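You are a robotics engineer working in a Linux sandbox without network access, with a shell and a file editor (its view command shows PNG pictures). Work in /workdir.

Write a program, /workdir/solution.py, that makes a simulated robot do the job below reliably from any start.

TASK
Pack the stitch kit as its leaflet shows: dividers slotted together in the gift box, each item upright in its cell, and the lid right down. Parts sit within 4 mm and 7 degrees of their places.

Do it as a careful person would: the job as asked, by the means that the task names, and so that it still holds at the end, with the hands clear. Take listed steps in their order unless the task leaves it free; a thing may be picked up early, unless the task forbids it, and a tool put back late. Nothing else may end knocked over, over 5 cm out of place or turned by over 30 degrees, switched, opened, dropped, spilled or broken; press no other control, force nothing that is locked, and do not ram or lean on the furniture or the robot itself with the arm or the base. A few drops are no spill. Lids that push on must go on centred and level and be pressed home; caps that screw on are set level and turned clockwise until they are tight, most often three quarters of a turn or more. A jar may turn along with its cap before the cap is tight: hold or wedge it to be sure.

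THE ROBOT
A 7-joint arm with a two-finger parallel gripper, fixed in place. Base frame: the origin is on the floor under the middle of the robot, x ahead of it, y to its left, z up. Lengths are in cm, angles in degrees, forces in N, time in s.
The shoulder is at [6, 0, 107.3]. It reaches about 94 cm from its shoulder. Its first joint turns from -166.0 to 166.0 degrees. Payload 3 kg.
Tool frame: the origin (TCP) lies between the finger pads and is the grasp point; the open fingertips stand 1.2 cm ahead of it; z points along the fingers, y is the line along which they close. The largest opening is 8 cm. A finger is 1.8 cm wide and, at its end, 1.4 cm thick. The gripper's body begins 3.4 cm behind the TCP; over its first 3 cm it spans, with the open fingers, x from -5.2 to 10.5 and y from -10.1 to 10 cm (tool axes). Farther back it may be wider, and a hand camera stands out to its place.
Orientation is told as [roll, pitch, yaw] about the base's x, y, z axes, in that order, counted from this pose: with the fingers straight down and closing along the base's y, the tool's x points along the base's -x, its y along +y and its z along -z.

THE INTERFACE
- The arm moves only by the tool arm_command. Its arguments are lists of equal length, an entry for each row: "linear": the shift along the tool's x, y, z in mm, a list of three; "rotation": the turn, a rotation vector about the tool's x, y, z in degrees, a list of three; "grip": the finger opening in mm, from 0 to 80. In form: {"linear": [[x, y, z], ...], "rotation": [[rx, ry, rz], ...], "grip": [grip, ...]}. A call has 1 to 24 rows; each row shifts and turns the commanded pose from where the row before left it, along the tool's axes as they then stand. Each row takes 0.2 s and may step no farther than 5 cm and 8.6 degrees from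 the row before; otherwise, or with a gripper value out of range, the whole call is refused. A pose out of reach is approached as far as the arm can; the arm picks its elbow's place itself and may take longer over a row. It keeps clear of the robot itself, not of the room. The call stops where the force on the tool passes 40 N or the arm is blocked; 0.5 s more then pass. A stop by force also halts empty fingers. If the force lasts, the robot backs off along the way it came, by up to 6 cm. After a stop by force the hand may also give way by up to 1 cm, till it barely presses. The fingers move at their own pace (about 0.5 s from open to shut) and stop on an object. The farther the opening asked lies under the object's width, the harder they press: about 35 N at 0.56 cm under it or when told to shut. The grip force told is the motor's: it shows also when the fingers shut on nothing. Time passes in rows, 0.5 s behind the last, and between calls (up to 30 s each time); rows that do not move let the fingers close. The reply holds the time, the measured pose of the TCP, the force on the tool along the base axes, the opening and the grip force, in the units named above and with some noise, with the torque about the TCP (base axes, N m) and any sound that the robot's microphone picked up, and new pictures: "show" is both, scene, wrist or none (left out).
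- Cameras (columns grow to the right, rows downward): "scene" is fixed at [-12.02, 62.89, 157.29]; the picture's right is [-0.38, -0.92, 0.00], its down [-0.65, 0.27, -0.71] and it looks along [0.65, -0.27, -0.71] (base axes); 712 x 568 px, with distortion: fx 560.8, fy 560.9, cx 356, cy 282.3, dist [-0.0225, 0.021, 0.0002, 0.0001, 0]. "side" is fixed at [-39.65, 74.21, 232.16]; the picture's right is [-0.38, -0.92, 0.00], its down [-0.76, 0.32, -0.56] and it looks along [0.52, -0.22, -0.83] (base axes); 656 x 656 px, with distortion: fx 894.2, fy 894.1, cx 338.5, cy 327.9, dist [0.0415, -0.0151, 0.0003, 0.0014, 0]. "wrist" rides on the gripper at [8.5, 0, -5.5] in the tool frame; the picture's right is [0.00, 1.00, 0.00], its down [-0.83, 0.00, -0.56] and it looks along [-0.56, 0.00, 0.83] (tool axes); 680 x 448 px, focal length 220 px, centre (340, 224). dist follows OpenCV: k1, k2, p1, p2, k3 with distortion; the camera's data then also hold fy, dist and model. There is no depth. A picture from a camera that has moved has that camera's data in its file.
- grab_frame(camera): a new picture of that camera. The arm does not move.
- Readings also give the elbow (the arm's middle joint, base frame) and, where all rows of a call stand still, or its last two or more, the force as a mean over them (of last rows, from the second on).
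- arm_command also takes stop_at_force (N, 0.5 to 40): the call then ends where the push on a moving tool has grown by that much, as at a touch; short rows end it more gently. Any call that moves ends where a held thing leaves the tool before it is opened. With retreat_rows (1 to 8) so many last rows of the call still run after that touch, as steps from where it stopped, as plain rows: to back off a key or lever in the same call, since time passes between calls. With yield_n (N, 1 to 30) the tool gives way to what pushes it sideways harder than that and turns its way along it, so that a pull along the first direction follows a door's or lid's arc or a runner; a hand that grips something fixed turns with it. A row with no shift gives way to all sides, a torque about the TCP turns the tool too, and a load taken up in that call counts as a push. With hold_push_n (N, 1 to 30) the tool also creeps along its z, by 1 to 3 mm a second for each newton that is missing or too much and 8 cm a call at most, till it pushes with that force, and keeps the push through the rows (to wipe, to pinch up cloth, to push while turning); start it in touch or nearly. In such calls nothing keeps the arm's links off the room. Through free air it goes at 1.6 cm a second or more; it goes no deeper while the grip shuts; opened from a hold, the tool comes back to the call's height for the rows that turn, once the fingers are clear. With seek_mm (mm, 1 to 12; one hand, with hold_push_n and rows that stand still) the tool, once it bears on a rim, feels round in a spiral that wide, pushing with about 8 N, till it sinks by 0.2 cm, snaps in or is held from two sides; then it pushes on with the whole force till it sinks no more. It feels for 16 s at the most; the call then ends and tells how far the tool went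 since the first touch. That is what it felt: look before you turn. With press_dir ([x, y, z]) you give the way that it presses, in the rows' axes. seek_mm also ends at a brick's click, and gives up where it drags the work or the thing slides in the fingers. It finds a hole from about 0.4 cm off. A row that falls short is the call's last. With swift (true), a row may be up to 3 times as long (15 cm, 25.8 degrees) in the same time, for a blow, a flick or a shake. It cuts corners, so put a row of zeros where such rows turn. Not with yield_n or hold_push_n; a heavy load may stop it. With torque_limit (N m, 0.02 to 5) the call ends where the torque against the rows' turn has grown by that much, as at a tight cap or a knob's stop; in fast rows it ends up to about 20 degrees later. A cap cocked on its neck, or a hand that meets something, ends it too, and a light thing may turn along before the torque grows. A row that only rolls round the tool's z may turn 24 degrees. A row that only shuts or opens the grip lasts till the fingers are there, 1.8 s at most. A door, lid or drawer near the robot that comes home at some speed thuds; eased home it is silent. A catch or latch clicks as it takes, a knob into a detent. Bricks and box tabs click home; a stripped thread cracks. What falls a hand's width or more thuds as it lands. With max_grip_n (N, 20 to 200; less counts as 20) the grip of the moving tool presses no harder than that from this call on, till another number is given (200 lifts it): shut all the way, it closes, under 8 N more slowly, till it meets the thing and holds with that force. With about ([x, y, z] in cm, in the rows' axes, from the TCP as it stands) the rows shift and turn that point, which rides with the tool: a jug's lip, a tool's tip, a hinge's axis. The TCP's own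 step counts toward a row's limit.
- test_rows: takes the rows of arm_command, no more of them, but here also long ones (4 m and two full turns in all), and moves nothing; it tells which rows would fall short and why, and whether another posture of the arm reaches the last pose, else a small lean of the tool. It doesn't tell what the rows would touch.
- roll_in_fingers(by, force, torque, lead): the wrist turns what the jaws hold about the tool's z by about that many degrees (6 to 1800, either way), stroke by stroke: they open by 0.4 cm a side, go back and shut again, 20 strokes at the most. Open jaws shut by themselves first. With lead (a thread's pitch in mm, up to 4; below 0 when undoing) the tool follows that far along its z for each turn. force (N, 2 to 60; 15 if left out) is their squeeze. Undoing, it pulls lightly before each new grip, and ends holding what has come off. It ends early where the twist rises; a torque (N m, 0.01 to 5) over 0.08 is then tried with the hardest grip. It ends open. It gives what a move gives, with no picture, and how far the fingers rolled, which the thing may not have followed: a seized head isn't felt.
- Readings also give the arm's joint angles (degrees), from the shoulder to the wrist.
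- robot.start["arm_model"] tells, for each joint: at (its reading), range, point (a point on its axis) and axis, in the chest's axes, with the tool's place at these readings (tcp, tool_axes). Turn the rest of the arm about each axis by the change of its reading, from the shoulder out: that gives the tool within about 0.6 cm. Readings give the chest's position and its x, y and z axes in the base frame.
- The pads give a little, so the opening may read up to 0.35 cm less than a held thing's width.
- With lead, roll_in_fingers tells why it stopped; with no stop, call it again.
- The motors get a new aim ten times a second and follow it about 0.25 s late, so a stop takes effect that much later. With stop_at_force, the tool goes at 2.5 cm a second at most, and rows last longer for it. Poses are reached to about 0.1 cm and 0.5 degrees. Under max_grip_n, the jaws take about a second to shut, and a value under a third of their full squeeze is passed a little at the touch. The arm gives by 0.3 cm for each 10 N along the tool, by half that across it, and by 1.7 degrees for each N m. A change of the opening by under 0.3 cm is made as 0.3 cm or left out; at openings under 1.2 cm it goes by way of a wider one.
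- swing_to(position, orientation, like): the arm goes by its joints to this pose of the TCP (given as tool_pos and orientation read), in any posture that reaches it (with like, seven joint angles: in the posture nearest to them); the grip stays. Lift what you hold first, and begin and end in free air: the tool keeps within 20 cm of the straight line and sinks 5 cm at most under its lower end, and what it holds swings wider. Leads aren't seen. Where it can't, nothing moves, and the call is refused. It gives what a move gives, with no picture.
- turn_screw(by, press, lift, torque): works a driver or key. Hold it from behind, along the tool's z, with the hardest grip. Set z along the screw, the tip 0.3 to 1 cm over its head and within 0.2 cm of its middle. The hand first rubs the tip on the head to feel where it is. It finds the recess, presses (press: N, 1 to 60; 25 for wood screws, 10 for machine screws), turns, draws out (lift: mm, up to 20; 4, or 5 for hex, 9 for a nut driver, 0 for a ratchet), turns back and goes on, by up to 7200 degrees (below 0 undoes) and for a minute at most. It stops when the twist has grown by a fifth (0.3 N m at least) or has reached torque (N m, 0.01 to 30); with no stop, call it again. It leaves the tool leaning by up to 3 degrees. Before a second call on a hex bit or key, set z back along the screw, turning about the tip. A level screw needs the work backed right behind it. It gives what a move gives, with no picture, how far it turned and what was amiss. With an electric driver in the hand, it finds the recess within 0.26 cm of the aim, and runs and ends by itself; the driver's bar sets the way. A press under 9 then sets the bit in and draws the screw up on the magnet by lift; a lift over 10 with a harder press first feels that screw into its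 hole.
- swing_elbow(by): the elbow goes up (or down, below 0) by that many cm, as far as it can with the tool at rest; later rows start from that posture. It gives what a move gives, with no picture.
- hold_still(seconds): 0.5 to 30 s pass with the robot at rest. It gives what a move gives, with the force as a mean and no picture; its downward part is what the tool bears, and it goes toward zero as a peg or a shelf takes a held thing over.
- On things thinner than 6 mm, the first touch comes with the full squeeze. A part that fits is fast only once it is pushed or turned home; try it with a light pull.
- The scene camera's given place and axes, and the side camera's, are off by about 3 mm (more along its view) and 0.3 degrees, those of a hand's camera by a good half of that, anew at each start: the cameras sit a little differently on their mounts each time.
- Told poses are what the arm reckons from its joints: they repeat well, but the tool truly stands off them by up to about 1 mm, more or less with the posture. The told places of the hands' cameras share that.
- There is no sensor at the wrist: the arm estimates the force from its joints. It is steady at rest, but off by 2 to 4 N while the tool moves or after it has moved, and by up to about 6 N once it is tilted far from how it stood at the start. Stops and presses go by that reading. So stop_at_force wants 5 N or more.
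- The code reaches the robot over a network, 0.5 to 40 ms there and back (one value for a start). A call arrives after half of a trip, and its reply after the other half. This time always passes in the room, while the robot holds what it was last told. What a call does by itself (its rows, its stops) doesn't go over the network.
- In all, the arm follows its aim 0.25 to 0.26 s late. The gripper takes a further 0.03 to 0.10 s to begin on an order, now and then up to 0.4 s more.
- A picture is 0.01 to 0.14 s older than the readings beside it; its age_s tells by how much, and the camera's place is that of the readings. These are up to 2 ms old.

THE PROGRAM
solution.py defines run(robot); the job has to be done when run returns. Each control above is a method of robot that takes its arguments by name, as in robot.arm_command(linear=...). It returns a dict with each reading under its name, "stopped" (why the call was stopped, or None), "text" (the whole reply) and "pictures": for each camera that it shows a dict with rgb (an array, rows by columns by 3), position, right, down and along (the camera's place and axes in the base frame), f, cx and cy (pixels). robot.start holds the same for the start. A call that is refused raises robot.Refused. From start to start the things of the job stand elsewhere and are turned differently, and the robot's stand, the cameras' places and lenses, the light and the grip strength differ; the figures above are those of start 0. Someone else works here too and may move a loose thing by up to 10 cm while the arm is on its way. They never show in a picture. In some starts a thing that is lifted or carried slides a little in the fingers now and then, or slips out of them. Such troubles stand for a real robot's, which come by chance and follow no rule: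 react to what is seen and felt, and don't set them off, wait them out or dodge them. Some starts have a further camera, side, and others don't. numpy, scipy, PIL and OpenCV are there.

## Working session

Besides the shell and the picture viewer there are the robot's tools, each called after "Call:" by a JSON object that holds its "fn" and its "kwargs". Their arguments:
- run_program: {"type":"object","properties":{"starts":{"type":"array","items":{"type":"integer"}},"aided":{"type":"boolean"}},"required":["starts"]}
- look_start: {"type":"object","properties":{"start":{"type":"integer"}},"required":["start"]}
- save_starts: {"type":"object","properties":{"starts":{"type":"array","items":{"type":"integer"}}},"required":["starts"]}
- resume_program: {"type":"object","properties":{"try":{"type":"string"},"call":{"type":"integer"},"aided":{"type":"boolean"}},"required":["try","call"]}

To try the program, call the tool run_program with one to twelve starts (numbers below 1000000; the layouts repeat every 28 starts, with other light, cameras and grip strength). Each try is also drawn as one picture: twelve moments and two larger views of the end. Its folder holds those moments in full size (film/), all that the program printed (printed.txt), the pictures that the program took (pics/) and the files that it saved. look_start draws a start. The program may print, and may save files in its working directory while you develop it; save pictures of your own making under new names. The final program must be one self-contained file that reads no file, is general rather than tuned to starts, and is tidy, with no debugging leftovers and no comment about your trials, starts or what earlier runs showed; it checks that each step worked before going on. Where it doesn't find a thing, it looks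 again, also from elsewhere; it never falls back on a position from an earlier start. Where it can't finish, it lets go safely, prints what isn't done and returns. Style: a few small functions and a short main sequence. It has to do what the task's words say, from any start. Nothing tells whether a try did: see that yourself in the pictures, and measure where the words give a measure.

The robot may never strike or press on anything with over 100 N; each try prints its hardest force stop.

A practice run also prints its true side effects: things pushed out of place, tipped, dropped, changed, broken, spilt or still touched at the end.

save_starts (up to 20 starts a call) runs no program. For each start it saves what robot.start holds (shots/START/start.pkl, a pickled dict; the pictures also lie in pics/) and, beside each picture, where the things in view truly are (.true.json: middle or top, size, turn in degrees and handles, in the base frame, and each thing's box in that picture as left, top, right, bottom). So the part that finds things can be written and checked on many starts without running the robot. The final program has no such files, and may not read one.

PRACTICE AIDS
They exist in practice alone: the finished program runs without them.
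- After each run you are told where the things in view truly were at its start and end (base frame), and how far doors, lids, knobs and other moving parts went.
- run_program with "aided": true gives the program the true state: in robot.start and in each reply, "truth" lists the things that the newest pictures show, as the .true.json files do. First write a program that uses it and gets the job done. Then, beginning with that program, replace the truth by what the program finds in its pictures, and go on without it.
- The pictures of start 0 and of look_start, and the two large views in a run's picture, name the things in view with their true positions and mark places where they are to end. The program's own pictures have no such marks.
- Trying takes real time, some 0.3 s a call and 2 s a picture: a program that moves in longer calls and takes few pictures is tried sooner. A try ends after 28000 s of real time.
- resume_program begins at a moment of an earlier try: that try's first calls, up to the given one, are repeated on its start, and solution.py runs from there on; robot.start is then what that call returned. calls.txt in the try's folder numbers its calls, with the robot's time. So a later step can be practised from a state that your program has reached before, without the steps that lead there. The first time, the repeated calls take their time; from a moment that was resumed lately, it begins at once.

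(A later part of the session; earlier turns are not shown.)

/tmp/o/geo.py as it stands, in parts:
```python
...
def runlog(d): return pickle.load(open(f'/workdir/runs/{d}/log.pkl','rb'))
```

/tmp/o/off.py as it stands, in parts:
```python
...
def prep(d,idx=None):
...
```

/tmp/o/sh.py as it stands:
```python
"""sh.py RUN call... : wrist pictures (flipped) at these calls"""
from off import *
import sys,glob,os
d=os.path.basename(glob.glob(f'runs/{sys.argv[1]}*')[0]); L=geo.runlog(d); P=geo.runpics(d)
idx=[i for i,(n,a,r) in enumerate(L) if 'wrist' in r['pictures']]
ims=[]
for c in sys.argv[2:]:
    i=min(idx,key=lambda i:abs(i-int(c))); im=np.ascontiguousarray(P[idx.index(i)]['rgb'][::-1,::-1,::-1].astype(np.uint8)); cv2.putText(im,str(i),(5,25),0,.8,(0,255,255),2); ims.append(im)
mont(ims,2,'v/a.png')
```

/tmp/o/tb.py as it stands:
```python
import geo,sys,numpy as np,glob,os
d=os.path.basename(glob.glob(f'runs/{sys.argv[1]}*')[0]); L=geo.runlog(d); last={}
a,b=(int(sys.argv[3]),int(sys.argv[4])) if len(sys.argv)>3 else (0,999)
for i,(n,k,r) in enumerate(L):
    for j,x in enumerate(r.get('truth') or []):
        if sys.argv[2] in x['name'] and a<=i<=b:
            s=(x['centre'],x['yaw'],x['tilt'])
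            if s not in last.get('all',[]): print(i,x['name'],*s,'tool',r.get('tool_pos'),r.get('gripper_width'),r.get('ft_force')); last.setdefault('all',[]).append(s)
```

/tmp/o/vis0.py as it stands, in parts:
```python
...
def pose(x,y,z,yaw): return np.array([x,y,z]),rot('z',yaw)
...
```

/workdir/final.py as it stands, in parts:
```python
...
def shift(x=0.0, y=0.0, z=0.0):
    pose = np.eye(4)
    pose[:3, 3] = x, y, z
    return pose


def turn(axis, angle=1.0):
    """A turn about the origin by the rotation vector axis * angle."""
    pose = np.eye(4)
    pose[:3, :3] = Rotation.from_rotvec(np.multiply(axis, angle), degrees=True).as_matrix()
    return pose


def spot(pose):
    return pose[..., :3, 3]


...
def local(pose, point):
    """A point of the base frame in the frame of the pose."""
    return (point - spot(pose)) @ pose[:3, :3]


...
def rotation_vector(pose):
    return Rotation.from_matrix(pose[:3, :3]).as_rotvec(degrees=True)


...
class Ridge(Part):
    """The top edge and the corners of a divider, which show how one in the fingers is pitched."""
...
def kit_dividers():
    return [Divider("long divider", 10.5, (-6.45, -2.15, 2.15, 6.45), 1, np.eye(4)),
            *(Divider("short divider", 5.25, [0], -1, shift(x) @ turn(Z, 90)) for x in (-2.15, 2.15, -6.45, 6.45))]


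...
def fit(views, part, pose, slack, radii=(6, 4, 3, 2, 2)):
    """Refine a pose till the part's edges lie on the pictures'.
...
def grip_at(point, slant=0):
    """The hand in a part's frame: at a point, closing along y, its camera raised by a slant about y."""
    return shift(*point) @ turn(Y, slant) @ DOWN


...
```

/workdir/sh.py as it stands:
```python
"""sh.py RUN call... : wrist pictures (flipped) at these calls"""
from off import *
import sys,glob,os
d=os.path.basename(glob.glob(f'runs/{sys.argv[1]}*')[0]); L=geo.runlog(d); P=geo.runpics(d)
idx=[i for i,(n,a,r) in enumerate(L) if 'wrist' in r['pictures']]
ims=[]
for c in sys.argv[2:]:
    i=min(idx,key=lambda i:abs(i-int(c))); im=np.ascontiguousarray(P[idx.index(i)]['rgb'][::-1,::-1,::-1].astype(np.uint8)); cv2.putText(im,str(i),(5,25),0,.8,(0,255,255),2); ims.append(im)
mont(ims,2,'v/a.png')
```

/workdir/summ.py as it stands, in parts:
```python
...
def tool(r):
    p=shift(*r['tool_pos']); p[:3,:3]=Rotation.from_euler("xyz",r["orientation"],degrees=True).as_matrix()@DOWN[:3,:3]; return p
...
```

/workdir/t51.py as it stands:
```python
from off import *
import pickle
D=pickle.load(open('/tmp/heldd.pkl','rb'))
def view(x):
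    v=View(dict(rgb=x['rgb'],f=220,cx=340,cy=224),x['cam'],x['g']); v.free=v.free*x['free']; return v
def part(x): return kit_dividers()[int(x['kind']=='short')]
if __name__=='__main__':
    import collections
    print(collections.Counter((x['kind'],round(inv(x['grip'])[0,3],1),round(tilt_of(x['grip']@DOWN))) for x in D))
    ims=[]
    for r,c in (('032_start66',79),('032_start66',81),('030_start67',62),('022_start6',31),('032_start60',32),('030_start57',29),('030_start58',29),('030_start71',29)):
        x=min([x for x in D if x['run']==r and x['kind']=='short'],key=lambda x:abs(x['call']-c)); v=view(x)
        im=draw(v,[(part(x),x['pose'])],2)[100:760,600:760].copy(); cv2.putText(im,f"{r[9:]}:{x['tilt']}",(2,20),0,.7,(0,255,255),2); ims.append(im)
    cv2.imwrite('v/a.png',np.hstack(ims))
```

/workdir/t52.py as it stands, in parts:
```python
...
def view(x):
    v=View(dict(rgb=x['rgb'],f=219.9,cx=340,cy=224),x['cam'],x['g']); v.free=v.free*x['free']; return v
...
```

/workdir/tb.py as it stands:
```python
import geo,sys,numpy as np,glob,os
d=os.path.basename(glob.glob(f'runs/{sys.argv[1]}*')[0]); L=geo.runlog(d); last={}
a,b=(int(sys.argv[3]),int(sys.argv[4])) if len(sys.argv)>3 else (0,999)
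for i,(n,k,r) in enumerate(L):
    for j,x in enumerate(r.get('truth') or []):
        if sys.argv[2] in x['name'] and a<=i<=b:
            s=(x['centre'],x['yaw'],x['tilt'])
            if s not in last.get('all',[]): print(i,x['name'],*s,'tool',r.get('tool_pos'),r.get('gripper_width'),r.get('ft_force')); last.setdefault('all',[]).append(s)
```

```bash
cd /workdir && export OMP_NUM_THREADS=1 OPENBLAS_NUM_THREADS=1 && python3 fin.py 034 && python3 summ.py 034_start74 | cut -c1-190
```

```text
034_start72 15 parts; worst [(0.2, 'pin tin'), (0.15, 'thimble'), (0.15, 'purple spool')] tilt 0 yaw 1.0
034_start73 15 parts; worst [(0.22, 'black spool'), (0.16, 'pin tin'), (0.16, 'tape measure')] tilt 0 yaw 1.0
034_start74 15 parts; worst [(45.1, 'short divider1'), (0.15, 'pin tin'), (0.13, 'bead pot')] tilt 10 yaw 4.0
034_start75 15 parts; worst [(0.21, 'yellow spool'), (0.21, 'green spool'), (0.18, 'purple spool')] tilt 1 yaw 1.0
034_start76 15 parts; worst [(0.17, 'bead pot'), (0.17, 'short divider2'), (0.17, 'green spool')] tilt 0 yaw 1.0
034_start77 15 parts; worst [(0.21, 'bead pot'), (0.14, 'black spool'), (0.13, 'yellow spool')] tilt 0 yaw 1.0
034_start78 15 parts; worst [(0.16, 'purple spool'), (0.11, 'bead pot'), (0.1, 'blue spool')] tilt 0 yaw 1.0
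034_start79 15 parts; worst [(0.26, 'purple spool'), (0.17, 'pin tin'), (0.14, 'black spool')] tilt 0 yaw 1.0
034_start80 15 parts; worst [(0.14, 'black spool'), (0.13, 'short divider3'), (0.12, 'pin tin')] tilt 0 yaw 1.0
034_start81 15 parts; worst [(0.16, 'red spool'), (0.14, 'short divider1'), (0.12, 'short divider2')] tilt 0 yaw 1.0
034_start82 15 parts; worst [(0.18, 'black spool'), (0.17, 'thimble'), (0.09, 'short divider3')] tilt 0 yaw 0
034_start83 15 parts; worst [(0.11, 'tape measure'), (0.1, 'bead pot'), (0.09, 'blue spool')] tilt 0 yaw 2.0
== 034_start74 372 calls The kit is packed.
 [9] found red spool 0.55 [-29.8 18.97 -4.28] 90.00 ERR 0.2 truetilt 90
 [9] found white tin 0.69 [-12.73 -19.31 -4.01] 28.21
 [29] follow gift box 0.02 [ 0.37 -0.08 0 0 0 0.52]
 [29] then 0.79 [-9.1 3.61 -0.1 0 0 0.48]
 [29]   truth: teal gift box moved [-3.9  8.9  0. ] tilt 0 yaw -45.0
 [29]   truth: black thread spool moved [-1.4  1.7  0. ] tilt 0 yaw 22.0
 [29]   truth: orange tape measure moved [-0.7  0.4  0. ] tilt 0 yaw 62.0
 [30] follow gift box 0.03 [ 0.17 0.68 0 0. 0 0.13]
 [30] then 0.80 [-8.98 2.91 -0.03 0 0 -0.32]
 [30]   truth: teal gift box moved [-4.3  8.4  0. ] tilt 0 yaw -45.0
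 [30]   truth: purple thread spool moved [-2.9  3.7  0. ] tilt 0 yaw -157.0
 [30]   truth: black thread spool moved [-5.5  7.1  0. ] tilt 0 yaw 76.0
 [31]   truth: teal gift box moved [-1.3  0.9  0. ] tilt 0 yaw -49.0
 [31]   truth: purple thread spool moved [-0.8  1.2  0. ] tilt 0 yaw -146.0
 [31]   truth: black thread spool moved [-1.2  1.5  0. ] tilt 0 yaw 81.0
 [36] follow gift box 0.70 [-1.43 -0.28 0.03 0 0 -3.67]
 [36] then 0.70 [-1.43 -0.28 0.03 0 0 -3.67]
 [36] found thimble 0.49 [ 7.5 0.18 -3.49] 93.93
 [38] STOP in row 3: the force on the tool changed by as muc F=[1.0, 0.7, 0.2] z=[46.04, 50.22, 83.16]
 [41] put down short divider 2.80 0 [ 45.7 14.42 76.48 0 0 -45.05]
 [45] inspect long divider 0.54 [ 0.03 -0.45 0.01 0 0. 0.94]
 [62] follow short divider 0.60 [ 0.55 -0.03 -2.09 0.17 -1.29 0.45]
 [62] then 0.60 [ 0.55 -0.03 -2.09 0.17 -1.29 0.45]
 [75] STOP in row 4: the force on the tool changed by as muc F=[-0.5, 1.6, 0.2] z=[46.8, 49.7, 78.9]
 [76] slot 0.69 -0.03 [ 0.02 0.03 -0.69 0.2 -0.27 0.11]
 [78] back out 0.70
 [80] held short divider [-0.16 0 -0.43 0.02 5.48 0.34] SLID
 [82] put down short divider 0.68 0 [ 45.7 14.42 76.48 -0.1 0.04 -45.05]
 [86] follow short divider 0.67 [ 0.53 -0.05 -0.56 0.16 -0.29 -0.36]
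 [140] STOP in row 6: the held thing left the tool; the comma F=[0.8, -0.1, -0.4] z=[60.98, 21.63, 83.93]
 [140] LOST short divider
 [146] found short divider 0.60 [39.29 -8.65 -4.26] 90.00
 [146] pinch 3 3.10
 [147] pinch 1 3.10
 [149] take short divider -0.04 [ -2. -1.05 0 0 127.28 -127.28]
 [155] put down short divider -0.16 0 [ 45.7 14.42 76.48 -84.91 35.22 -35.22]
 [157] pinch 0 3.10
 [160] follow short divider 0.04 [ 0.17 -0.48 -1.24 -179.22 -3.44 1.09]
 [160] then 0.71 [ 0.58 -0.18 0 90.1 0.21 -0.37]
 [176] plan purple spool 5.37
 [219] plan red spool 113.40
 [221] plan red spool 101.91
 [223] take red spool 0.07 [ 0.95 0 0.44 0 108. 0 ]
 [229] put down red spool -0.18 0 [ 56.71 26.74 76.37 21.8 -88.07 21.8 ]
 [231] plan red spool 21.75
 [233] out of reach, approached as far as the arm can: row 3 (row 3: joint 6 at its end (1 is at the shoulder); short by 0.1 cm and 6.0 degrees)
 [233] plan red spool 23.00
 [234] out of reach, approached as far as the arm can: row 3 (row 3: joint 6 at its end (1 is at the shoulder); short by 0.3 cm and 5.0 degrees)
 [235] out of reach, approached as far as the arm can: row 15 (row 15: joint 6 at its end (1 is at the shoulder); short by 0.3 cm and 1.0 degrees)
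 [235] take red spool 5.61 [ -0.67 0 2.24 0 -42. 0 ]
 [237] plan red spool 24.50
 [239] plan red spool 24.50
 [241] take red spool -0.05 [ 0.87 0 1.25 0 60. 0 ]
 [246] put down red spool -0.13 1 [56.71 26.74 76.88 0 0. 57.81]
 [298] STOP in row 7: the held thing left the tool; the comma F=[0.9, 0.6, -0.6] z=[24.96, 42.89, 85.18]
 [298] LOST bead pot
 [304] found bead pot 0.78 [ -5.52 -19.54 -3.14] 90.00
 [304] plan bead pot 21.16
 [305] plan bead pot 21.58
 [307] take bead pot -0.01 [ -0.59 0 1.53 0 -36. 0 ]
 [312] put down bead pot -0.04 0 [56.71 26.74 76.83 0 0. 27.81]
 [336] plan white tin 13.00
 [337] plan white tin 13.00
 [347] inspect white tin 0.87 [-0.3 -0.83 0 0. 0 0. ]
 [349] STOP in row 10: the force on the tool changed by as mu F=[0.3, -1.2, 1.3] z=[37.43, 50.42, 79.91]
 [351] slid [ 0.82 0.31 0 ] [-0.9, -0.8, 6.9] [38.19, 50.83, 79.88] [37.45 50.39 79.97 0 0 40.37]
 [366] lid 0.12 [-0.1 0 -0.12 0.83 0.06 0.35]
 [367] STOP in row 5: the force on the tool changed by as muc F=[0.5, -1.7, 4.5] z=[43.38, 49.45, 81.17]
 [370] lid on 0.84 [-0.17 -0.03 -0.06 -0.36 -0.28 -0.24]
```

```bash
cd /workdir && export OMP_NUM_THREADS=1 OPENBLAS_NUM_THREADS=1 && awk -F'[][]' '$2>=24 && $2<=66' runs/034_start74/notes.txt | cut -c1-170; python3 tb.py 034_start74 "short" 24 45 | cut -c1-200 | head -40; python3 sh.py 034_start74 24 29 30 31
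```

```text
[24] follow short divider 0.54 [ 0.05  0.04 -0.   -0.    0.    0.19]
[26] take short divider -0.02 [ 2.6  0.   1.3  0.  -0.   0. ] [ 60.65  14.55  77.94 -69.02 166.24  -0.  ]
[27] closed 0.22
[29] held short divider [ 0.1   0.04 -0.01 -0.   -0.09 -0.4 ] 
[29] follow gift box 0.02 [ 0.37 -0.08 -0.    0.   -0.    0.52]
[29]    then 0.79 [-9.1   3.61 -0.1  -0.    0.    0.48]
[30] held short divider [-0.01 -0.04 -0.01  0.   -0.01  0.72] 
[30] follow gift box 0.03 [ 0.17  0.68  0.    0.   -0.    0.13]
[30]    then 0.80 [-8.98  2.91 -0.03  0.   -0.   -0.32]
[36] follow gift box 0.70 [-1.43 -0.28  0.03 -0.   -0.   -3.67]
[36]    then 0.70 [-1.43 -0.28  0.03 -0.   -0.   -3.67]
[36] found purple spool 0.59 [-12.16   2.07  -2.63] 0.00
[36] found black spool 0.66 [-12.36  -2.62  -2.66] 0.00
[36] found thimble 0.49 [ 7.5   0.18 -3.49] 93.93
[37] held short divider [-0.03  0.02 -0.01 -0.   -0.02 -0.79] 
[37] follow gift box 0.83 [-0.13 -0.01  0.08  0.   -0.   -0.28]
[37]    then 0.83 [-0.13 -0.01  0.08  0.   -0.   -0.28]
[38] STOP stopped in row 3: the force on the tool changed by as much as was asked; the commanded pose now lies on the row's line, as far along as the tool got F=[1.0, 0.7
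[40] held short divider [-0.08 -0.04 -0.01  0.    0.02  0.5 ] 
[41] STOP stopped in row 3: the force on the tool changed by as much as was asked; the commanded pose now lies on the row's line, as far along as the tool got F=[0.6, 0.5
[41] put down short divider 2.80 0 [ 45.7   14.42  76.48  -0.    -0.   -45.05]
[44] follow gift box 0.82 [ 0.02 -0.05  0.04  0.    0.    0.03]
[44]    then 0.82 [ 0.02 -0.05  0.04  0.    0.    0.03]
[45] follow gift box 0.86 [ 0.01  0.01 -0.01 -0.   -0.   -0.01]
[45]    then 0.86 [ 0.01  0.01 -0.01 -0.   -0.   -0.01]
[45] inspect long divider 0.54 [ 0.03 -0.45  0.01  0.    0.    0.94]
[47] follow long divider 0.62 [-0.    0.02 -0.01  0.    0.    0.01]
[49] take long divider 0.02 [  0.    0.    1.3   0.   -0.  180. ] [  43.06   49.25   78.2  -164.45   73.19   -0.  ]
[50] closed 0.25
[52] held long divider [-0.    0.   -0.02  0.    0.14 -0.07] 
[52] follow gift box 0.78 [-0.07 -0.02 -0.04  0.    0.   -0.06]
[52]    then 0.78 [-0.07 -0.02 -0.04  0.    0.   -0.06]
[54] held long divider [-0.01  0.01 -0.    0.    0.07  0.05] 
[54] follow gift box 0.76 [-0.    0.02  0.04  0.   -0.   -0.08]
[54]    then 0.76 [-0.    0.02  0.04  0.   -0.   -0.08]
[57] STOP stopped in row 4: the force on the tool changed by as much as was asked; the commanded pose now lies on the row's line, as far along as the tool got F=[0.2, 0.6
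[57] slot -0.01 -0.00 [-0.01 -0.05  0.01  0.2  -0.22  0.03]
[60] follow gift box 0.83 [ 0.06 -0.    0.    0.   -0.    0.14]
[60]    then 0.83 [ 0.06 -0.    0.    0.   -0.    0.14]
[60] inspect long divider 0.52 [-0.08  0.   -0.04 -1.61 -0.21 -0.11]
[62] follow short divider 0.60 [ 0.55 -0.03 -2.09  0.17 -1.29  0.45]
[62]    then 0.60 [ 0.55 -0.03 -2.09  0.17 -1.29  0.45]
[63] follow short divider 0.65 [ 0.    0.03 -0.02 -0.18 -0.21  0.02]
[63]    then 0.65 [ 0.    0.03 -0.02 -0.18 -0.21  0.02]
[65] take short divider 0.00 [ -2.6   0.    1.3   0.   -0.  180. ] [ 44.24  15.87  78.42 166.38 -67.22   1.69]
[66] closed 0.22
24 short divider [58.7, 12.7, 76.4] 45.0 0 tool [60.62, 14.5, 83.98] 7.96 [-0.3, 1.0, -1.0]
24 short divider [62.4, 9.1, 76.4] 45.0 0 tool [60.62, 14.5, 83.98] 7.96 [-0.3, 1.0, -1.0]
24 short divider [66.0, 5.4, 76.4] 45.0 0 tool [60.62, 14.5, 83.98] 7.96 [-0.3, 1.0, -1.0]
24 short divider [69.7, 1.7, 76.4] 45.0 0 tool [60.62, 14.5, 83.98] 7.96 [-0.3, 1.0, -1.0]
27 short divider [58.7, 12.7, 76.4] 45.0 2 tool [60.67, 14.57, 77.92] 0.22 [0.0, 0.7, 0.4]
28 short divider [59.0, 13.0, 78.3] 45.0 21 tool [60.59, 14.56, 81.45] 0.22 [0.7, 1.9, -0.7]
29 short divider [54.6, 30.3, 80.7] 67.0 21 tool [55.44, 32.38, 83.8] 0.22 [0.8, -1.7, 2.8]
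30 short divider [50.7, 39.1, 80.7] 69.0 20 tool [51.52, 41.21, 83.76] 0.22 [1.7, -3.1, 6.1]
31 short divider [26.2, 48.8, 92.4] 46.0 1 tool [28.51, 51.14, 94.48] 0.22 [1.8, 1.3, -1.4]
32 short divider [24.5, 38.8, 93.1] 45.0 11 tool [26.51, 40.76, 95.67] 0.22 [0.0, 1.6, -0.6]
33 short divider [40.4, 34.5, 92.4] 45.0 1 tool [42.68, 36.74, 94.49] 0.22 [0.2, 1.0, -2.6]
34 short divider [52.0, 23.0, 92.4] 45.0 1 tool [54.25, 25.23, 94.47] 0.22 [1.0, 0.8, -0.3]
35 short divider [55.1, 11.3, 93.1] 45.0 10 tool [57.12, 13.23, 95.68] 0.22 [0.9, 1.6, -0.6]
36 short divider [68.0, 7.4, 92.4] 45.0 1 tool [70.3, 9.65, 94.47] 0.22 [0.2, 1.1, -1.4]
37 short divider [44.9, 48.1, 80.5] 64.0 20 tool [45.97, 50.16, 83.48] 0.22 [0.1, -0.7, -0.7]
38 short divider [44.9, 48.1, 80.3] 63.0 18 tool [46.04, 50.22, 83.16] 0.22 [1.0, 0.7, 0.2]
39 short divider [44.9, 48.0, 84.3] 63.0 18 tool [46.03, 50.16, 87.17] 0.22 [1.3, 1.9, -2.0]
40 short divider [45.8, 14.2, 77.8] -43.0 17 tool [47.62, 12.56, 80.68] 0.22 [-0.3, -0.3, -0.1]
41 short divider [45.8, 14.3, 77.8] -44.0 15 tool [47.65, 12.58, 80.59] 0.22 [0.6, 0.5, 0.1]
42 short divider [46.1, 14.1, 76.4] -44.0 0 tool [47.67, 12.58, 80.59] 1.4 [0.8, 0.6, -0.3]
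```

View /workdir/v/a.png

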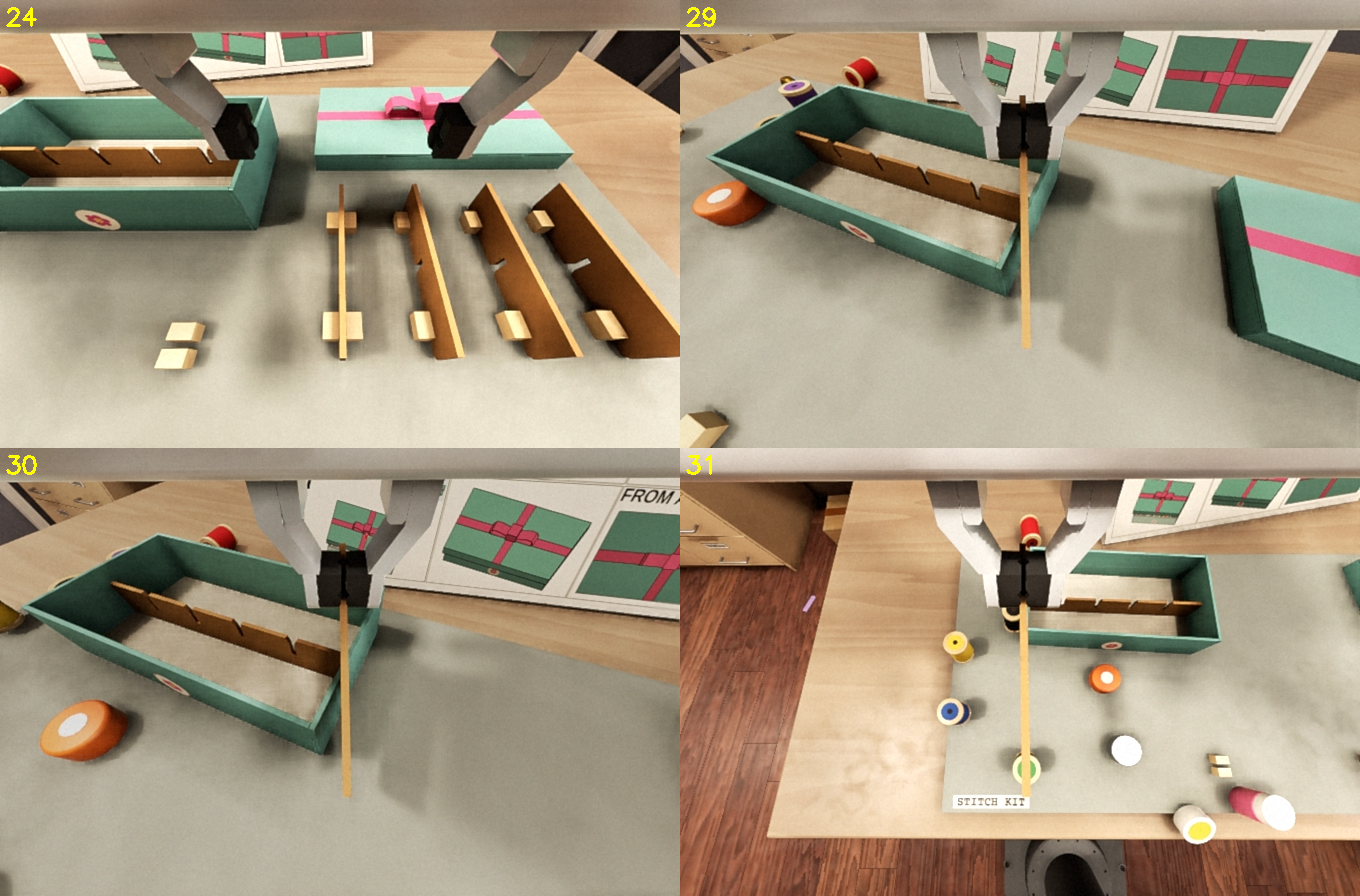

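```bash
cd /workdir && export OMP_NUM_THREADS=1 OPENBLAS_NUM_THREADS=1 && cat > t57.py <<'E'
from t52 import *
V,T,views,b=prep('034_start74')
d=kit_dividers()[1]; grip=grip_at((2.6,0,1.3))
def fits(v,p,pose,held):
    ridge,axis=Ridge(p),-np.sign(held[0])*Y
    level=max(fit([v],ridge,s,(0.3,0.05,0.15,0,0.3,0.5))[0] for s in (pose,pose@shift(z=-.1)))
    out=[]
    for a,dz in ((0,.1),(4,.1),(8,.1),(14,.5),(20,.5),(20,1),(28,1),(36,1)):
        s,q=fit([v],ridge,pose@shift(*held)@turn(axis,a)@shift(*-held-dz*Z),(0.2,0.05,0.3,0,4,0.5))
        out.append((s,rotation_vector(inv(pose)@q)@axis,local(q,spot(pose@shift(*held)))[2]-held[2]))
    return level,np.array(out)
for k in (29,30,37,40):
    v=V[k]; lv,o=fits(v,d,v.tool@inv(grip),spot(grip)); print(k,round(lv,2)); print(o.T)
n=0
for x in D:
    if x['kind']=='long': continue
    lv,o=fits(view(x),part(x),x['pose'],spot(x['grip'])); i=o[:,0].argmax()
    if i>2 and o[i,0]>max(.7,1.06*lv): print(x['run'],x['call'],x['tilt'],round(lv,2),o[i],o[:3,0].max().round(2))
E
python3 t57.py; python3 summ.py 034 | grep -v "^ \[.*found white tin" | awk '/^== 034_start74/{s=1;next} /^==/{s=0} !s' | cut -c1-170
```

```text
29 0.65
[[ 0.8   0.79  0.82  0.74  0.73  0.86  0.74  0.65]
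 [ 4.79  9.74 12.64 15.41 18.69 14.85 23.15 31.1 ]
 [ 0.31  0.33  0.39  0.5   0.42  1.02  0.63  0.64]]
30 0.63
[[ 0.78  0.8   0.72  0.75  0.8   0.87  0.75  0.66]
 [ 8.58  9.73 12.85 15.74 17.69 13.86 22.55 30.88]
 [ 0.29  0.29  0.34  0.42  0.43  1.01  0.63  0.53]]
37 0.52
[[ 0.7   0.82  0.66  0.71  0.7   0.71  0.74  0.7 ]
 [ 8.09  4.43 14.44 17.27 21.44 19.3  24.91 31.8 ]
 [ 0.5   0.84  0.4   0.58  0.44  0.86  0.74  0.62]]
40 0.45
[[ 0.65  0.71  0.74  0.76  0.67  0.75  0.61  0.58]
 [ 8.39  8.29 10.23 11.63 16.07 13.91 23.47 34.31]
 [ 0.34  0.72  0.69  0.88  0.66  1.15  0.9   0.91]]
== 034_start72 238 calls The kit is packed.
 [9] found pin tin 0.47 [-40.19 -10.07 -4.6 ] 0.00 ERR 0.9 truetilt 0
 [146] then 0.50 [ -3.43 -44.39 0.85 -18.52 88.61 18.52]
 [146] plan pin tin inf
 [147] follow pin tin 0.32 [ 0 -0.82 0.29 -14.39 0 0 ]
 [147] then 0.32 [ 0 -0.82 0.29 -14.39 0 0 ]
 [147] plan pin tin inf
 [148] plan pin tin inf
 [176] plan thimble 5.12
 [177] plan thimble 5.11
 [232] lid 0.59 [-0.06 -0.09 -0.59 -0.07 -0.01 0.19]
 [233] STOP in row 5: the force on the tool changed by as muc F=[-0.4, 1.1, 2.1] z=[49.15, 42.18, 81.61]
 [236] lid on 0.84 [ 0.01 0.25 -0.02 -0.25 0.15 -0.08]
== 034_start73 256 calls The kit is packed.
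 [15]   truth: in hand long divider off [0.13 0.01 0.52] tilt 0
 [16]   truth: in hand long divider off [ 0.06 -0.05  0.52] tilt 0
 [17]   truth: in hand long divider off [ 0.07 -0.06  0.51] tilt 0
 [18]   truth: in hand long divider off [ 0.06 -0.03  0.46] tilt 0
 [19]   truth: in hand long divider off [ 0.06 -0.02  0.46] tilt 0
 [20] STOP in row 3: the force on the tool changed by as muc F=[-0.4, -2.4, -0.3] z=[63.43, 27.99, 78.57]
 [20]   truth: in hand long divider off [ 0.09 -0.09  0.47] tilt 0
 [21]   truth: in hand long divider off [0.1  0.02 0.47] tilt 0
 [79] held short divider [0 0 -0.35 0 -4.8 0 ] SLID
 [230] take lid 0.03 [ 0 2.66 1.15 0 23.49 178.46]
 [232] STOP in row 3: the held thing left the tool; the comma F=[-0.5, -1.9, -1.5] z=[86.27, 9.72, 81.57]
 [232] LOST lid
 [242] take lid 0.04 [ 0 2.66 1.15 0 23.49 178.46]
 [250] lid -0.04 [-0.01 -0.02 0.04 0.41 0.57 0 ]
 [251] STOP in row 5: the force on the tool changed by as muc F=[0.4, -1.4, 2.0] z=[61.59, 26.43, 81.06]
 [254] lid on 0.84 [-0.21 -0.07 -0.02 -0.19 0.05 0.06]
== 034_start75 229 calls The kit is packed.
 [10]   truth: pink bead pot moved [-4.6  3.6  0. ] tilt 0 yaw -137.0
 [178] follow bead pot 0.02 [-0.47 0.19 0 0 0 0 ]
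 [178] then 0.82 [ -0.75 5.9 -0.02 0 0 -90.1 ]
 [200] plan white tin 13.00
 [201] plan white tin 13.00
 [211] inspect white tin 0.86 [ 0.22 -0.1 0.01 0 0 0 ]
 [223] lid 0.17 [ 0.03 -0.02 -0.17 0.86 0.03 0.09]
 [224] STOP in row 4: the force on the tool changed by as muc F=[-0.2, -1.5, 0.4] z=[49.36, 35.02, 81.13]
 [227] lid on 0.83 [ 0.07 -0.07 -0.01 -0.36 0.43 179.98]
== 034_start76 239 calls The kit is packed.
 [48] held short divider [-0.03 0 -0.03 0 -2.63 -0.04] SLID
 [193] STOP in row 7: the held thing left the tool; the comma F=[-0.8, 1.1, -0.4] z=[38.23, 36.36, 85.13]
 [193] LOST black spool
 [233] lid 0.05 [ 0 -0.03 -0.05 0.29 -0.01 -0.1 ]
 [234] STOP in row 3: the force on the tool changed by as muc F=[-0.5, -0.3, 0.2] z=[56.32, 35.18, 81.14]
 [237] lid on 0.84 [ -0.02 -0.02 0 -0.21 -0.39 -179.9 ]
== 034_start77 264 calls The kit is packed.
 [9] found pin tin 0.60 [-41.17 2.24 -4.03] 24.77 ERR 0.1 truetilt 23
 [94]   truth: in hand purple thread spool off [-0.11 -0.07  0.33] tilt 0
 [116] STOP in row 5: the held thing left the tool; the comma F=[-1.3, -0.1, -1.1] z=[34.51, 56.93, 85.35]
 [116] LOST green spool
 [122] found green spool 0.81 [-34.99 -5.14 -3.07] 90.00
 [122] plan green spool 19.00
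 [123] plan green spool 19.00
 [125] take green spool -0.00 [ -0.29 0 1.15 0 -36. 0 ]
 [131] put down green spool 0.10 2 [39.44 53.73 76.73 0 0. 28.1 ]
 [166] plan pin tin 13.00
 [168] plan pin tin 13.00
 [184]   truth: in hand orange tape measure off [0.24 0.01 0.26] tilt 0
 [186]   truth: in hand orange tape measure off [ 0.17 -0.06  0.31] tilt 0
 [240] STOP in row 4: the held thing left the tool; the comma F=[-2.9, -0.7, -2.5] z=[65.33, 25.91, 84.47]
 [240] LOST lid
 [258] lid 0.15 [-0.03 -0.09 -0.16 0.92 0.2 0.38]
 [259] STOP in row 5: the force on the tool changed by as muc F=[-4.0, -2.3, 2.2] z=[52.92, 38.68, 81.2]
 [262] lid on 0.83 [ 0.07 0.09 -0.06 0.27 1.06 179.78]
== 034_start78 249 calls The kit is packed.
 [62] held short divider [-0.02 0 -0.4 0 4.8 0.06] SLID
 [138] STOP in row 7: the held thing left the tool; the comma F=[0.7, -1.8, 0.5] z=[45.53, 43.48, 85.4]
 [138] LOST red spool
 [144] found red spool 0.70 [ -0.68 -10.32 -3.15] 90.00
 [144] plan red spool 33.59
 [145] plan red spool 37.08
 [147] take red spool 0.05 [ 0.91 0 1.16 0 66. 0 ]
 [152] put down red spool -0.10 3 [ 24.62 55.74 76.93 6.89 -3.1 131.38]
 [243] lid -0.04 [ 0.02 0.02 0.04 -0.08 0.15 -0.13]
 [244] STOP in row 4: the force on the tool changed by as muc F=[-1.0, -1.1, 2.5] z=[56.24, 41.85, 81.21]
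 [247] lid on 0.82 [ 0.14 -0.1 -0.07 -0.59 -0.11 0.08]
== 034_start79 241 calls The kit is packed.
 [107]   truth: in hand blue thread spool off [0.1  0.12 0.39] tilt 1
 [108]   truth: in hand blue thread spool off [0.01 0.07 0.42] tilt 1
 [109]   truth: in hand blue thread spool off [0.05 0.12 0.4 ] tilt 2
 [195] STOP in row 8: the held thing left the tool; the comma F=[-0.2, -0.2, 1.2] z=[45.74, 32.28, 85.29]
 [195] LOST black spool
 [227] take lid 0.01 [ 0 2.66 1.15 0 23.49 178.46]
 [230] held lid [-0.17 -0.09 -0.18 -2.48 0.15 -0.13] SLID
 [235] lid -0.15 [0 -0.02 0.15 0.12 0.15 0.05]
 [236] STOP in row 5: the force on the tool changed by as muc F=[-1.0, 0.2, 0.1] z=[57.83, 36.68, 81.12]
 [239] lid on 0.84 [-0.25 -0.11 -0.03 -0.23 0.15 -0.04]
== 034_start80 234 calls The kit is packed.
 [209] inspect white tin 0.85 [ 0.3 0.05 0.01 0 0 0 ]
 [211] STOP in row 11: the force on the tool changed by as mu F=[1.5, -1.2, 0.4] z=[51.92, 29.17, 80.01]
 [213] slid [-0.25 0.18 0 ] [1.9, -2.1, 8.3] [51.82, 29.37, 79.95] [51.96 29.15 80.03 0 0 44.57]
 [228] lid 0.18 [ 0 0.14 -0.18 -0.71 -0.28 -0.17]
 [229] STOP in row 5: the force on the tool changed by as muc F=[0.4, -0.6, 2.3] z=[56.48, 28.5, 81.13]
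 [232] lid on 0.83 [ 0.01 0.22 -0.01 0 -0.02 0.02]
== 034_start81 238 calls The kit is packed.
 [9] found yellow spool 0.71 [-43.2 0.37 -4.17] 90.00 ERR 0.1 truetilt 90
 [19]   truth: teal gift box moved [-0.2  0.2  0. ] tilt 0 yaw -45.0
 [122] plan yellow spool 23.00
 [123] plan yellow spool 23.00
 [125] take yellow spool -0.03 [ -0.67 0 2.24 0 -42. 0 ]
 [130] put down yellow spool 0.05 0 [39.07 41.75 76.99 -2.7 5.59 51.56]
 [232] lid -0.03 [0 -0.08 0.03 -0.05 0.11 -0.1 ]
 [233] STOP in row 4: the force on the tool changed by as muc F=[-0.5, -1.7, 1.9] z=[56.26, 28.08, 81.23]
 [236] lid on 0.84 [ 0.15 0.03 -0.03 -0.43 -0.07 -0.15]
== 034_start82 278 calls The kit is packed.
 [9] found blue spool 0.76 [-43.01 -5.42 -4.04] 90.00 ERR 0.1 truetilt 90
 [9] found bead pot 0.75 [-43.34 4.54 -3.93] 90.00 ERR 0.1 truetilt 90
 [99] plan blue spool 23.00
 [100] plan blue spool 23.00
 [102] take blue spool -0.03 [ -0.67 0 2.24 0 -42. 0 ]
 [107] put down blue spool 0.18 2 [44.51 41.88 76.74 0 0. 17.4 ]
 [186] plan bead pot 70.00
 [187] plan bead pot 70.00
 [189] take bead pot -0.00 [ 0 0. 0 0 -90. -0.]
 [194] put down bead pot -0.00 0 [ 41.68 44.71 76.34 96.58 46.49 -96.58]
 [196] plan bead pot 20.50
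 [197] plan bead pot 20.50
 [199] take bead pot 1.30 [ -0.59 0 1.53 0 -36. 0 ]
 [201] plan bead pot 22.00
 [202] plan bead pot 22.00
 [204] take bead pot 1.45 [ -0.59 0 2.26 0 -36. 0 ]
 [206] plan bead pot 22.00
 [208] plan bead pot 23.00
 [210] take bead pot 0.77 [ 0.43 0 0.98 0 60. 0 ]
 [212] plan bead pot 23.50
 [213] plan bead pot 23.50
 [215] take bead pot 0.44 [ 0.81 0 1.31 0 54. 0 ]
 [217] plan bead pot 24.50
 [218] plan bead pot 24.50
 [220] take bead pot 0.23 [ 0.43 0 1.7 0 60. 0 ]
 [224]   truth: in hand pink bead pot off [ 0.32 -0.01  0.17] tilt 1
 [225] put down bead pot -0.13 1 [41.68 44.71 76.69 0 0. 81.41]
 [225]   truth: in hand pink bead pot off [ 0.34 -0.01  0.1 ] tilt 1
 [264] take lid -0.06 [ 0 2.66 1.15 0 23.49 178.46]
 [272] lid 0.02 [ 0.01 0.05 0 0.33 0.48 0.43]
 [273] STOP in row 5: the force on the tool changed by as muc F=[1.3, -0.2, 1.5] z=[61.34, 33.41, 80.91]
 [276] lid on 0.84 [-0.32 -0.07 -0.01 -0.21 0.19 -0.26]
== 034_start83 296 calls The kit is packed.
 [9] found red spool 0.71 [-28.57 18.13 -4.09] 90.00 ERR 0.1 truetilt 90
 [9] found pin tin 0.58 [ -4.03 -19.3 -4.06] 30.99 ERR 0.1 truetilt 28
 [132] plan red spool 77.50
 [133] plan red spool 77.50
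 [135] take red spool 0.00 [ -0.5 0 -0.05 0 -96. 0 ]
 [141] put down red spool 0.04 0 [ 36.05 48.86 76.21 91.83 51.33 -91.83]
 [143] plan red spool 21.74
 [144] plan red spool 23.00
 [146] take red spool 0.02 [ -0.67 0 2.24 0 -42. 0 ]
 [152] put down red spool 0.28 2 [36.05 48.86 76.72 0 0. 28.41]
 [165] plan pin tin 13.00
 [166] plan pin tin 13.00
 [171] held pin tin [0.14 0.02 0.18 0.07 4.28 0.08] SLID
 [173] drop pin tin -0.01 [0 0.08 5.82 -3.17 3.28 89.9 ]
 [177] put down pin tin 0.07 0 [36.05 48.86 75.83 -2.98 5.52 58.43]
 [183]   truth: in hand silver pin tin off [ 0.33 -0.07 -0.12] tilt 0
 [187]   truth: in hand silver pin tin off [ 0.34 -0.07 -0.08] tilt 0
 [194]   truth: in hand orange tape measure off [ 0.34 -0.08 -0.13] tilt 0
 [196]   truth: in hand orange tape measure off [ 0.36 -0.   -0.11] tilt 0
 [197]   truth: in hand orange tape measure off [ 0.34 -0.02 -0.13] tilt 0
 [198]   truth: in hand orange tape measure off [ 0.31 -0.1  -0.14] tilt 0
 [218] STOP in row 6: the held thing left the tool; the comma F=[-1.9, 0.5, -0.2] z=[46.45, 44.3, 85.52]
 [218] LOST bead pot
 [224] found bead pot 0.78 [-13.17 1.94 -3.11] 90.00
 [224] plan bead pot 50.25
 [226] plan bead pot 50.00
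 [228] take bead pot 0.01 [ 0.98 0 0.21 0 78. 0 ]
 [233] put down bead pot -0.07 0 [ 36.05 48.86 77.09 12.23 -21.87 57.52]
 [237] follow bead pot 0.71 [ 1.17 -0.03 0.03 0 0. 0 ]
 [259] plan white tin 13.00
 [261] plan white tin 13.00
 [272] inspect white tin 0.77 [ 0.56 -0.62 0.02 -1.71 -1.92 179.74]
 [274] STOP in row 10: the force on the tool changed by as mu F=[-2.2, -1.1, 2.1] z=[51.33, 35.21, 79.98]
 [276] slid [ 0.04 0.83 0 ] [-0.1, -4.1, 6.0] [51.39, 35.94, 79.97] [51.33 35.11 80.02 0 0 44.9 ]
 [290] lid 0.17 [ 0.01 -0.03 -0.17 1.03 0.12 0.2 ]
 [291] STOP in row 5: the force on the tool changed by as muc F=[2.0, -0.4, 2.1] z=[56.17, 35.42, 81.09]
 [294] lid on 0.81 [-0.19 0.2 -0.01 -0.11 0.1 0.08]
```

```bash
cd /workdir && export OMP_NUM_THREADS=1 OPENBLAS_NUM_THREADS=1 && awk -F'[][]' '$2>=143 && $2<=160' runs/034_start72/notes.txt | cut -c1-170; echo; awk -F'[][]' '$2>=194 && $2<=221' runs/034_start82/notes.txt | cut -c1-190; python3 - <<'E'
import geo
L=geo.runlog('034_start82')
for i in (197,198,199,203,204,209,210,214,215,219,220):
    n,k,r=L[i]; print(i,len(k.get('linear',[])),k.get('stop_at_force'),r['tool_pos'],r['orientation'],r['joint angles'],r['ft_force'],[x for x in r if x not in L[196][2]], r['text'][-200:] if i in (199,) else '')
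L=geo.runlog('034_start74')
for i in (233,234,235): print(L[i][2]['joint angles'],L[i][2]['orientation'],L[i][2]['tool_pos'])
print([(j['range']) for j in L[0][2]['arm_model']['joints']] if 'joints' in L[0][2]['arm_model'] else L[0][2]['arm_model'])
E
python3 sh.py 034_start72 145 146 147 148
```

```text
[144] follow gift box 0.68 [-0.04 -0.03 -0.    0.    0.    0.06]
[144]    then 0.68 [-0.04 -0.03 -0.    0.    0.    0.06]
[144] inspect red spool 0.80 [-0.17  0.04  0.    0.    0.    0.  ]
[144] plan pin tin 4.20
[146] follow pin tin 0.43 [-0.12 -0.24  0.01 -0.    0.   -0.  ]
[146]    then 0.50 [ -3.43 -44.39   0.85 -18.52  88.61  18.52]
[146] plan pin tin inf
[147] follow pin tin 0.32 [  0.    -0.82   0.29 -14.39  -0.     0.  ]
[147]    then 0.32 [  0.    -0.82   0.29 -14.39  -0.     0.  ]
[147] plan pin tin inf
[148] follow pin tin 0.34 [-0.   -0.05 -0.27 -3.06  0.    0.  ]
[148]    then 0.34 [-0.   -0.05 -0.27 -3.06  0.    0.  ]
[148] plan pin tin inf
[154] follow gift box 0.72 [0.02 0.05 0.03 0.   0.   0.08]
[154]    then 0.72 [0.02 0.05 0.03 0.   0.   0.08]
[154] found lid 0.82 [27.57  4.36 -2.73] 0.00
[154] found pin tin 0.68 [-39.92 -10.41  -3.77] 0.00
[154] plan pin tin 0.00
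[155] follow pin tin 0.61 [-0.09  0.04 -0.01  0.    0.   -0.  ]
[155] plan pin tin 0.00
[157] take pin tin 0.06 [ 0.    0.    1.35  0.   -0.    0.  ] [  13.94   63.29   77.1   126.54 -128.01   -0.  ]
[158] closed 3.10
[160] held pin tin [ 0. -0.  0. -0.  0.  0.] 
[160] follow gift box 0.73 [ 0.04 -0.05 -0.02  0.    0.   -0.13]
[160]    then 0.73 [ 0.04 -0.05 -0.02  0.    0.   -0.13]

[194] STOP stopped in row 5: the force on the tool changed by as much as was asked; the commanded pose now lies on the row's line, as far along as the tool got F=[-0.3, -0.2, 1.4] z=[41.7, 4
[194] put down bead pot -0.00 0 [ 41.68  44.71  76.34  96.58  46.49 -96.58]
[196] plan bead pot 20.50
[197] follow bead pot 0.70 [ 0.01 -0.04  0.03  0.1  -0.   -0.  ]
[197]    then 0.70 [ 0.01 -0.04  0.03  0.1  -0.   -0.  ]
[197] plan bead pot 20.50
[199] take bead pot 1.30 [ -0.59   0.     1.53   0.   -36.     0.  ] [  40.64   43.56   76.91 -128.96  -61.79  -65.71]
[201] plan bead pot 22.00
[202] follow bead pot 0.70 [ 0.01  0.   -0.02  0.03 -0.    0.  ]
[202]    then 0.70 [ 0.01  0.   -0.02  0.03 -0.    0.  ]
[202] plan bead pot 22.00
[204] take bead pot 1.45 [ -0.59   0.     2.26   0.   -36.     0.  ] [  40.19   43.01   76.91 -128.98  -61.76  -65.72]
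[206] plan bead pot 22.00
[208] follow bead pot 0.77 [ 0.06  0.01 -0.25  0.88  0.    0.  ]
[208]    then 0.77 [ 0.06  0.01 -0.25  0.88  0.    0.  ]
[208] plan bead pot 23.00
[210] take bead pot 0.77 [ 0.43  0.    0.98  0.   60.    0.  ] [ 41.15  44.21  76.81 -66.72 136.64  17.88]
[212] plan bead pot 23.50
[213] follow bead pot 0.80 [ 0.03  0.01  0.01  0.09  0.   -0.  ]
[213]    then 0.80 [ 0.03  0.01  0.01  0.09  0.   -0.  ]
[213] plan bead pot 23.50
[215] take bead pot 0.44 [ 0.81  0.    1.31  0.   54.    0.  ] [ 40.93  43.93  77.22 -64.29 131.4   20.89]
[217] plan bead pot 24.50
[218] follow bead pot 0.78 [ 0.    0.01 -0.01  0.08  0.   -0.  ]
[218]    then 0.78 [ 0.    0.01 -0.01  0.08  0.   -0.  ]
[218] plan bead pot 24.50
[220] take bead pot 0.23 [ 0.43  0.    1.7   0.   60.    0.  ] [ 40.69  43.64  76.85 -66.92 136.55  17.93]
[221] closed 2.85
197 11 None [40.68, 43.51, 82.89] [-0.2, 53.7, -129.0] [-26.1, 62.4, 65.6, 135.1, -159.2, 40.1, -75.0] [1.0, -0.6, 2.1] ['mean force'] 
198 3 None [40.58, 43.54, 81.43] [-0.2, 53.7, -129.0] [-25.5, 64.9, 64.2, 134.5, -161.2, 41.1, -75.4] [2.3, -2.6, 3.2] ['mean force'] 
199 14 10 [40.73, 43.65, 78.21] [-0.3, 53.0, -129.2] [-30.7, 81.6, 63.8, 133.1, -163.8, 45.6, -90.0] [2.9, -1.7, 1.4] ['mean force'] 5.6, -90.0]
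elbow: [37.11, -9.9, 108.3]
joints allow a turn about the tool's z of: [220.0, -120.0]
chest position: [0.01, -0.01, 107.31]
chest axes: [[1.0, 0.0, 0.0], [0.0, 1.0, 0.0], [0.0, 0.0, 1.0]]
203 3 None [40.34, 43.17, 82.75] [-0.4, 53.0, -129.2] [-33.5, 76.8, 68.7, 137.3, -157.7, 45.6, -91.0] [2.3, -0.1, 0.9] ['mean force'] 
204 15 10 [40.27, 43.15, 78.36] [0.1, 52.8, -128.8] [-31.4, 81.0, 63.8, 134.4, -163.7, 46.1, -89.9] [2.7, -0.1, 0.6] ['mean force'] 
209 3 None [41.3, 44.36, 82.82] [0.0, -28.8, 52.2] [-30.0, 81.2, 75.7, 131.1, -118.3, 56.3, 59.4] [-0.3, -0.1, 1.9] ['mean force'] 
210 16 10 [41.23, 44.29, 77.58] [0.2, -29.2, 52.0] [-26.5, 81.0, 68.4, 127.9, -124.3, 50.7, 63.6] [0.8, -0.7, 2.6] ['mean force'] 
214 3 None [40.99, 44.03, 82.48] [0.1, -35.4, 52.0] [-30.8, 78.2, 72.6, 133.0, -127.8, 49.8, 67.2] [2.8, 0.6, 0.5] ['mean force'] 
215 15 10 [41.0, 44.0, 77.66] [0.1, -35.4, 52.0] [-28.5, 82.1, 67.3, 129.9, -134.5, 48.6, 69.1] [1.2, -1.0, 1.6] ['mean force'] 
219 3 None [40.76, 43.73, 81.78] [-0.2, -29.6, 52.3] [-29.3, 77.1, 72.9, 131.9, -119.9, 51.9, 63.1] [2.0, -1.0, 2.0] ['mean force'] 
220 14 10 [40.7, 43.64, 77.08] [0.1, -30.0, 52.2] [-27.4, 80.9, 67.5, 129.2, -126.8, 50.2, 65.1] [2.3, -0.6, 0.9] ['mean force'] 
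[30.2, 29.4, -2.9, 143.0, -2.1, -32.6, -143.0] [-25.5, 32.2, 166.0] [55.6, 26.13, 83.73]
[29.0, 28.4, -1.2, 143.6, -0.4, -32.8, -149.0] [-23.4, 34.4, 170.2] [55.5, 26.13, 84.35]
[29.8, 31.3, -1.4, 142.0, 0.7, -33.0, -161.4] [-14.1, 37.6, -175.3] [55.55, 26.38, 82.58]
{'at': [66.35, -4.79, 0.54, 114.16, 0.05, 70.61, 67.01], 'range': [[-164.0, 164.0], [-99.0, 99.0], [-164.0, 164.0], [6.0, 174.0], [-164.0, 164.0], [-33.0, 179.0], [-209.0, 119.0]], 'point': [[6.0, 0.0, 0.0], [6.0, 0.0, 0.0], [4.94, -2.42, 31.49], [8.17, 5.15, 32.18], [23.46, 40.98, 27.22], [23.46, 40.98, 27.22], [26.92, 49.08, 16.53]], 'axis': [[0.0, 0.0, 1.0], [-0.916, 0.4011, 0.0], [-0.0335, -0.0765, 0.9965], [-0.9198, 0.3925, -0.0008], [0.3705, 0.8676, -0.3317], [-0.9197, 0.3927, 0.0], [0.0001, 0.0003, -1.0]], 'slides': [False, False, False, False, False, False, False], 'tcp': [26.92, 49.08, 6.53], 'tool_axes': [[-1.0, 0.0023, -0.0001], [0.0023, 1.0, 0.0003], [0.0001, 0.0003, -1.0]]}
```

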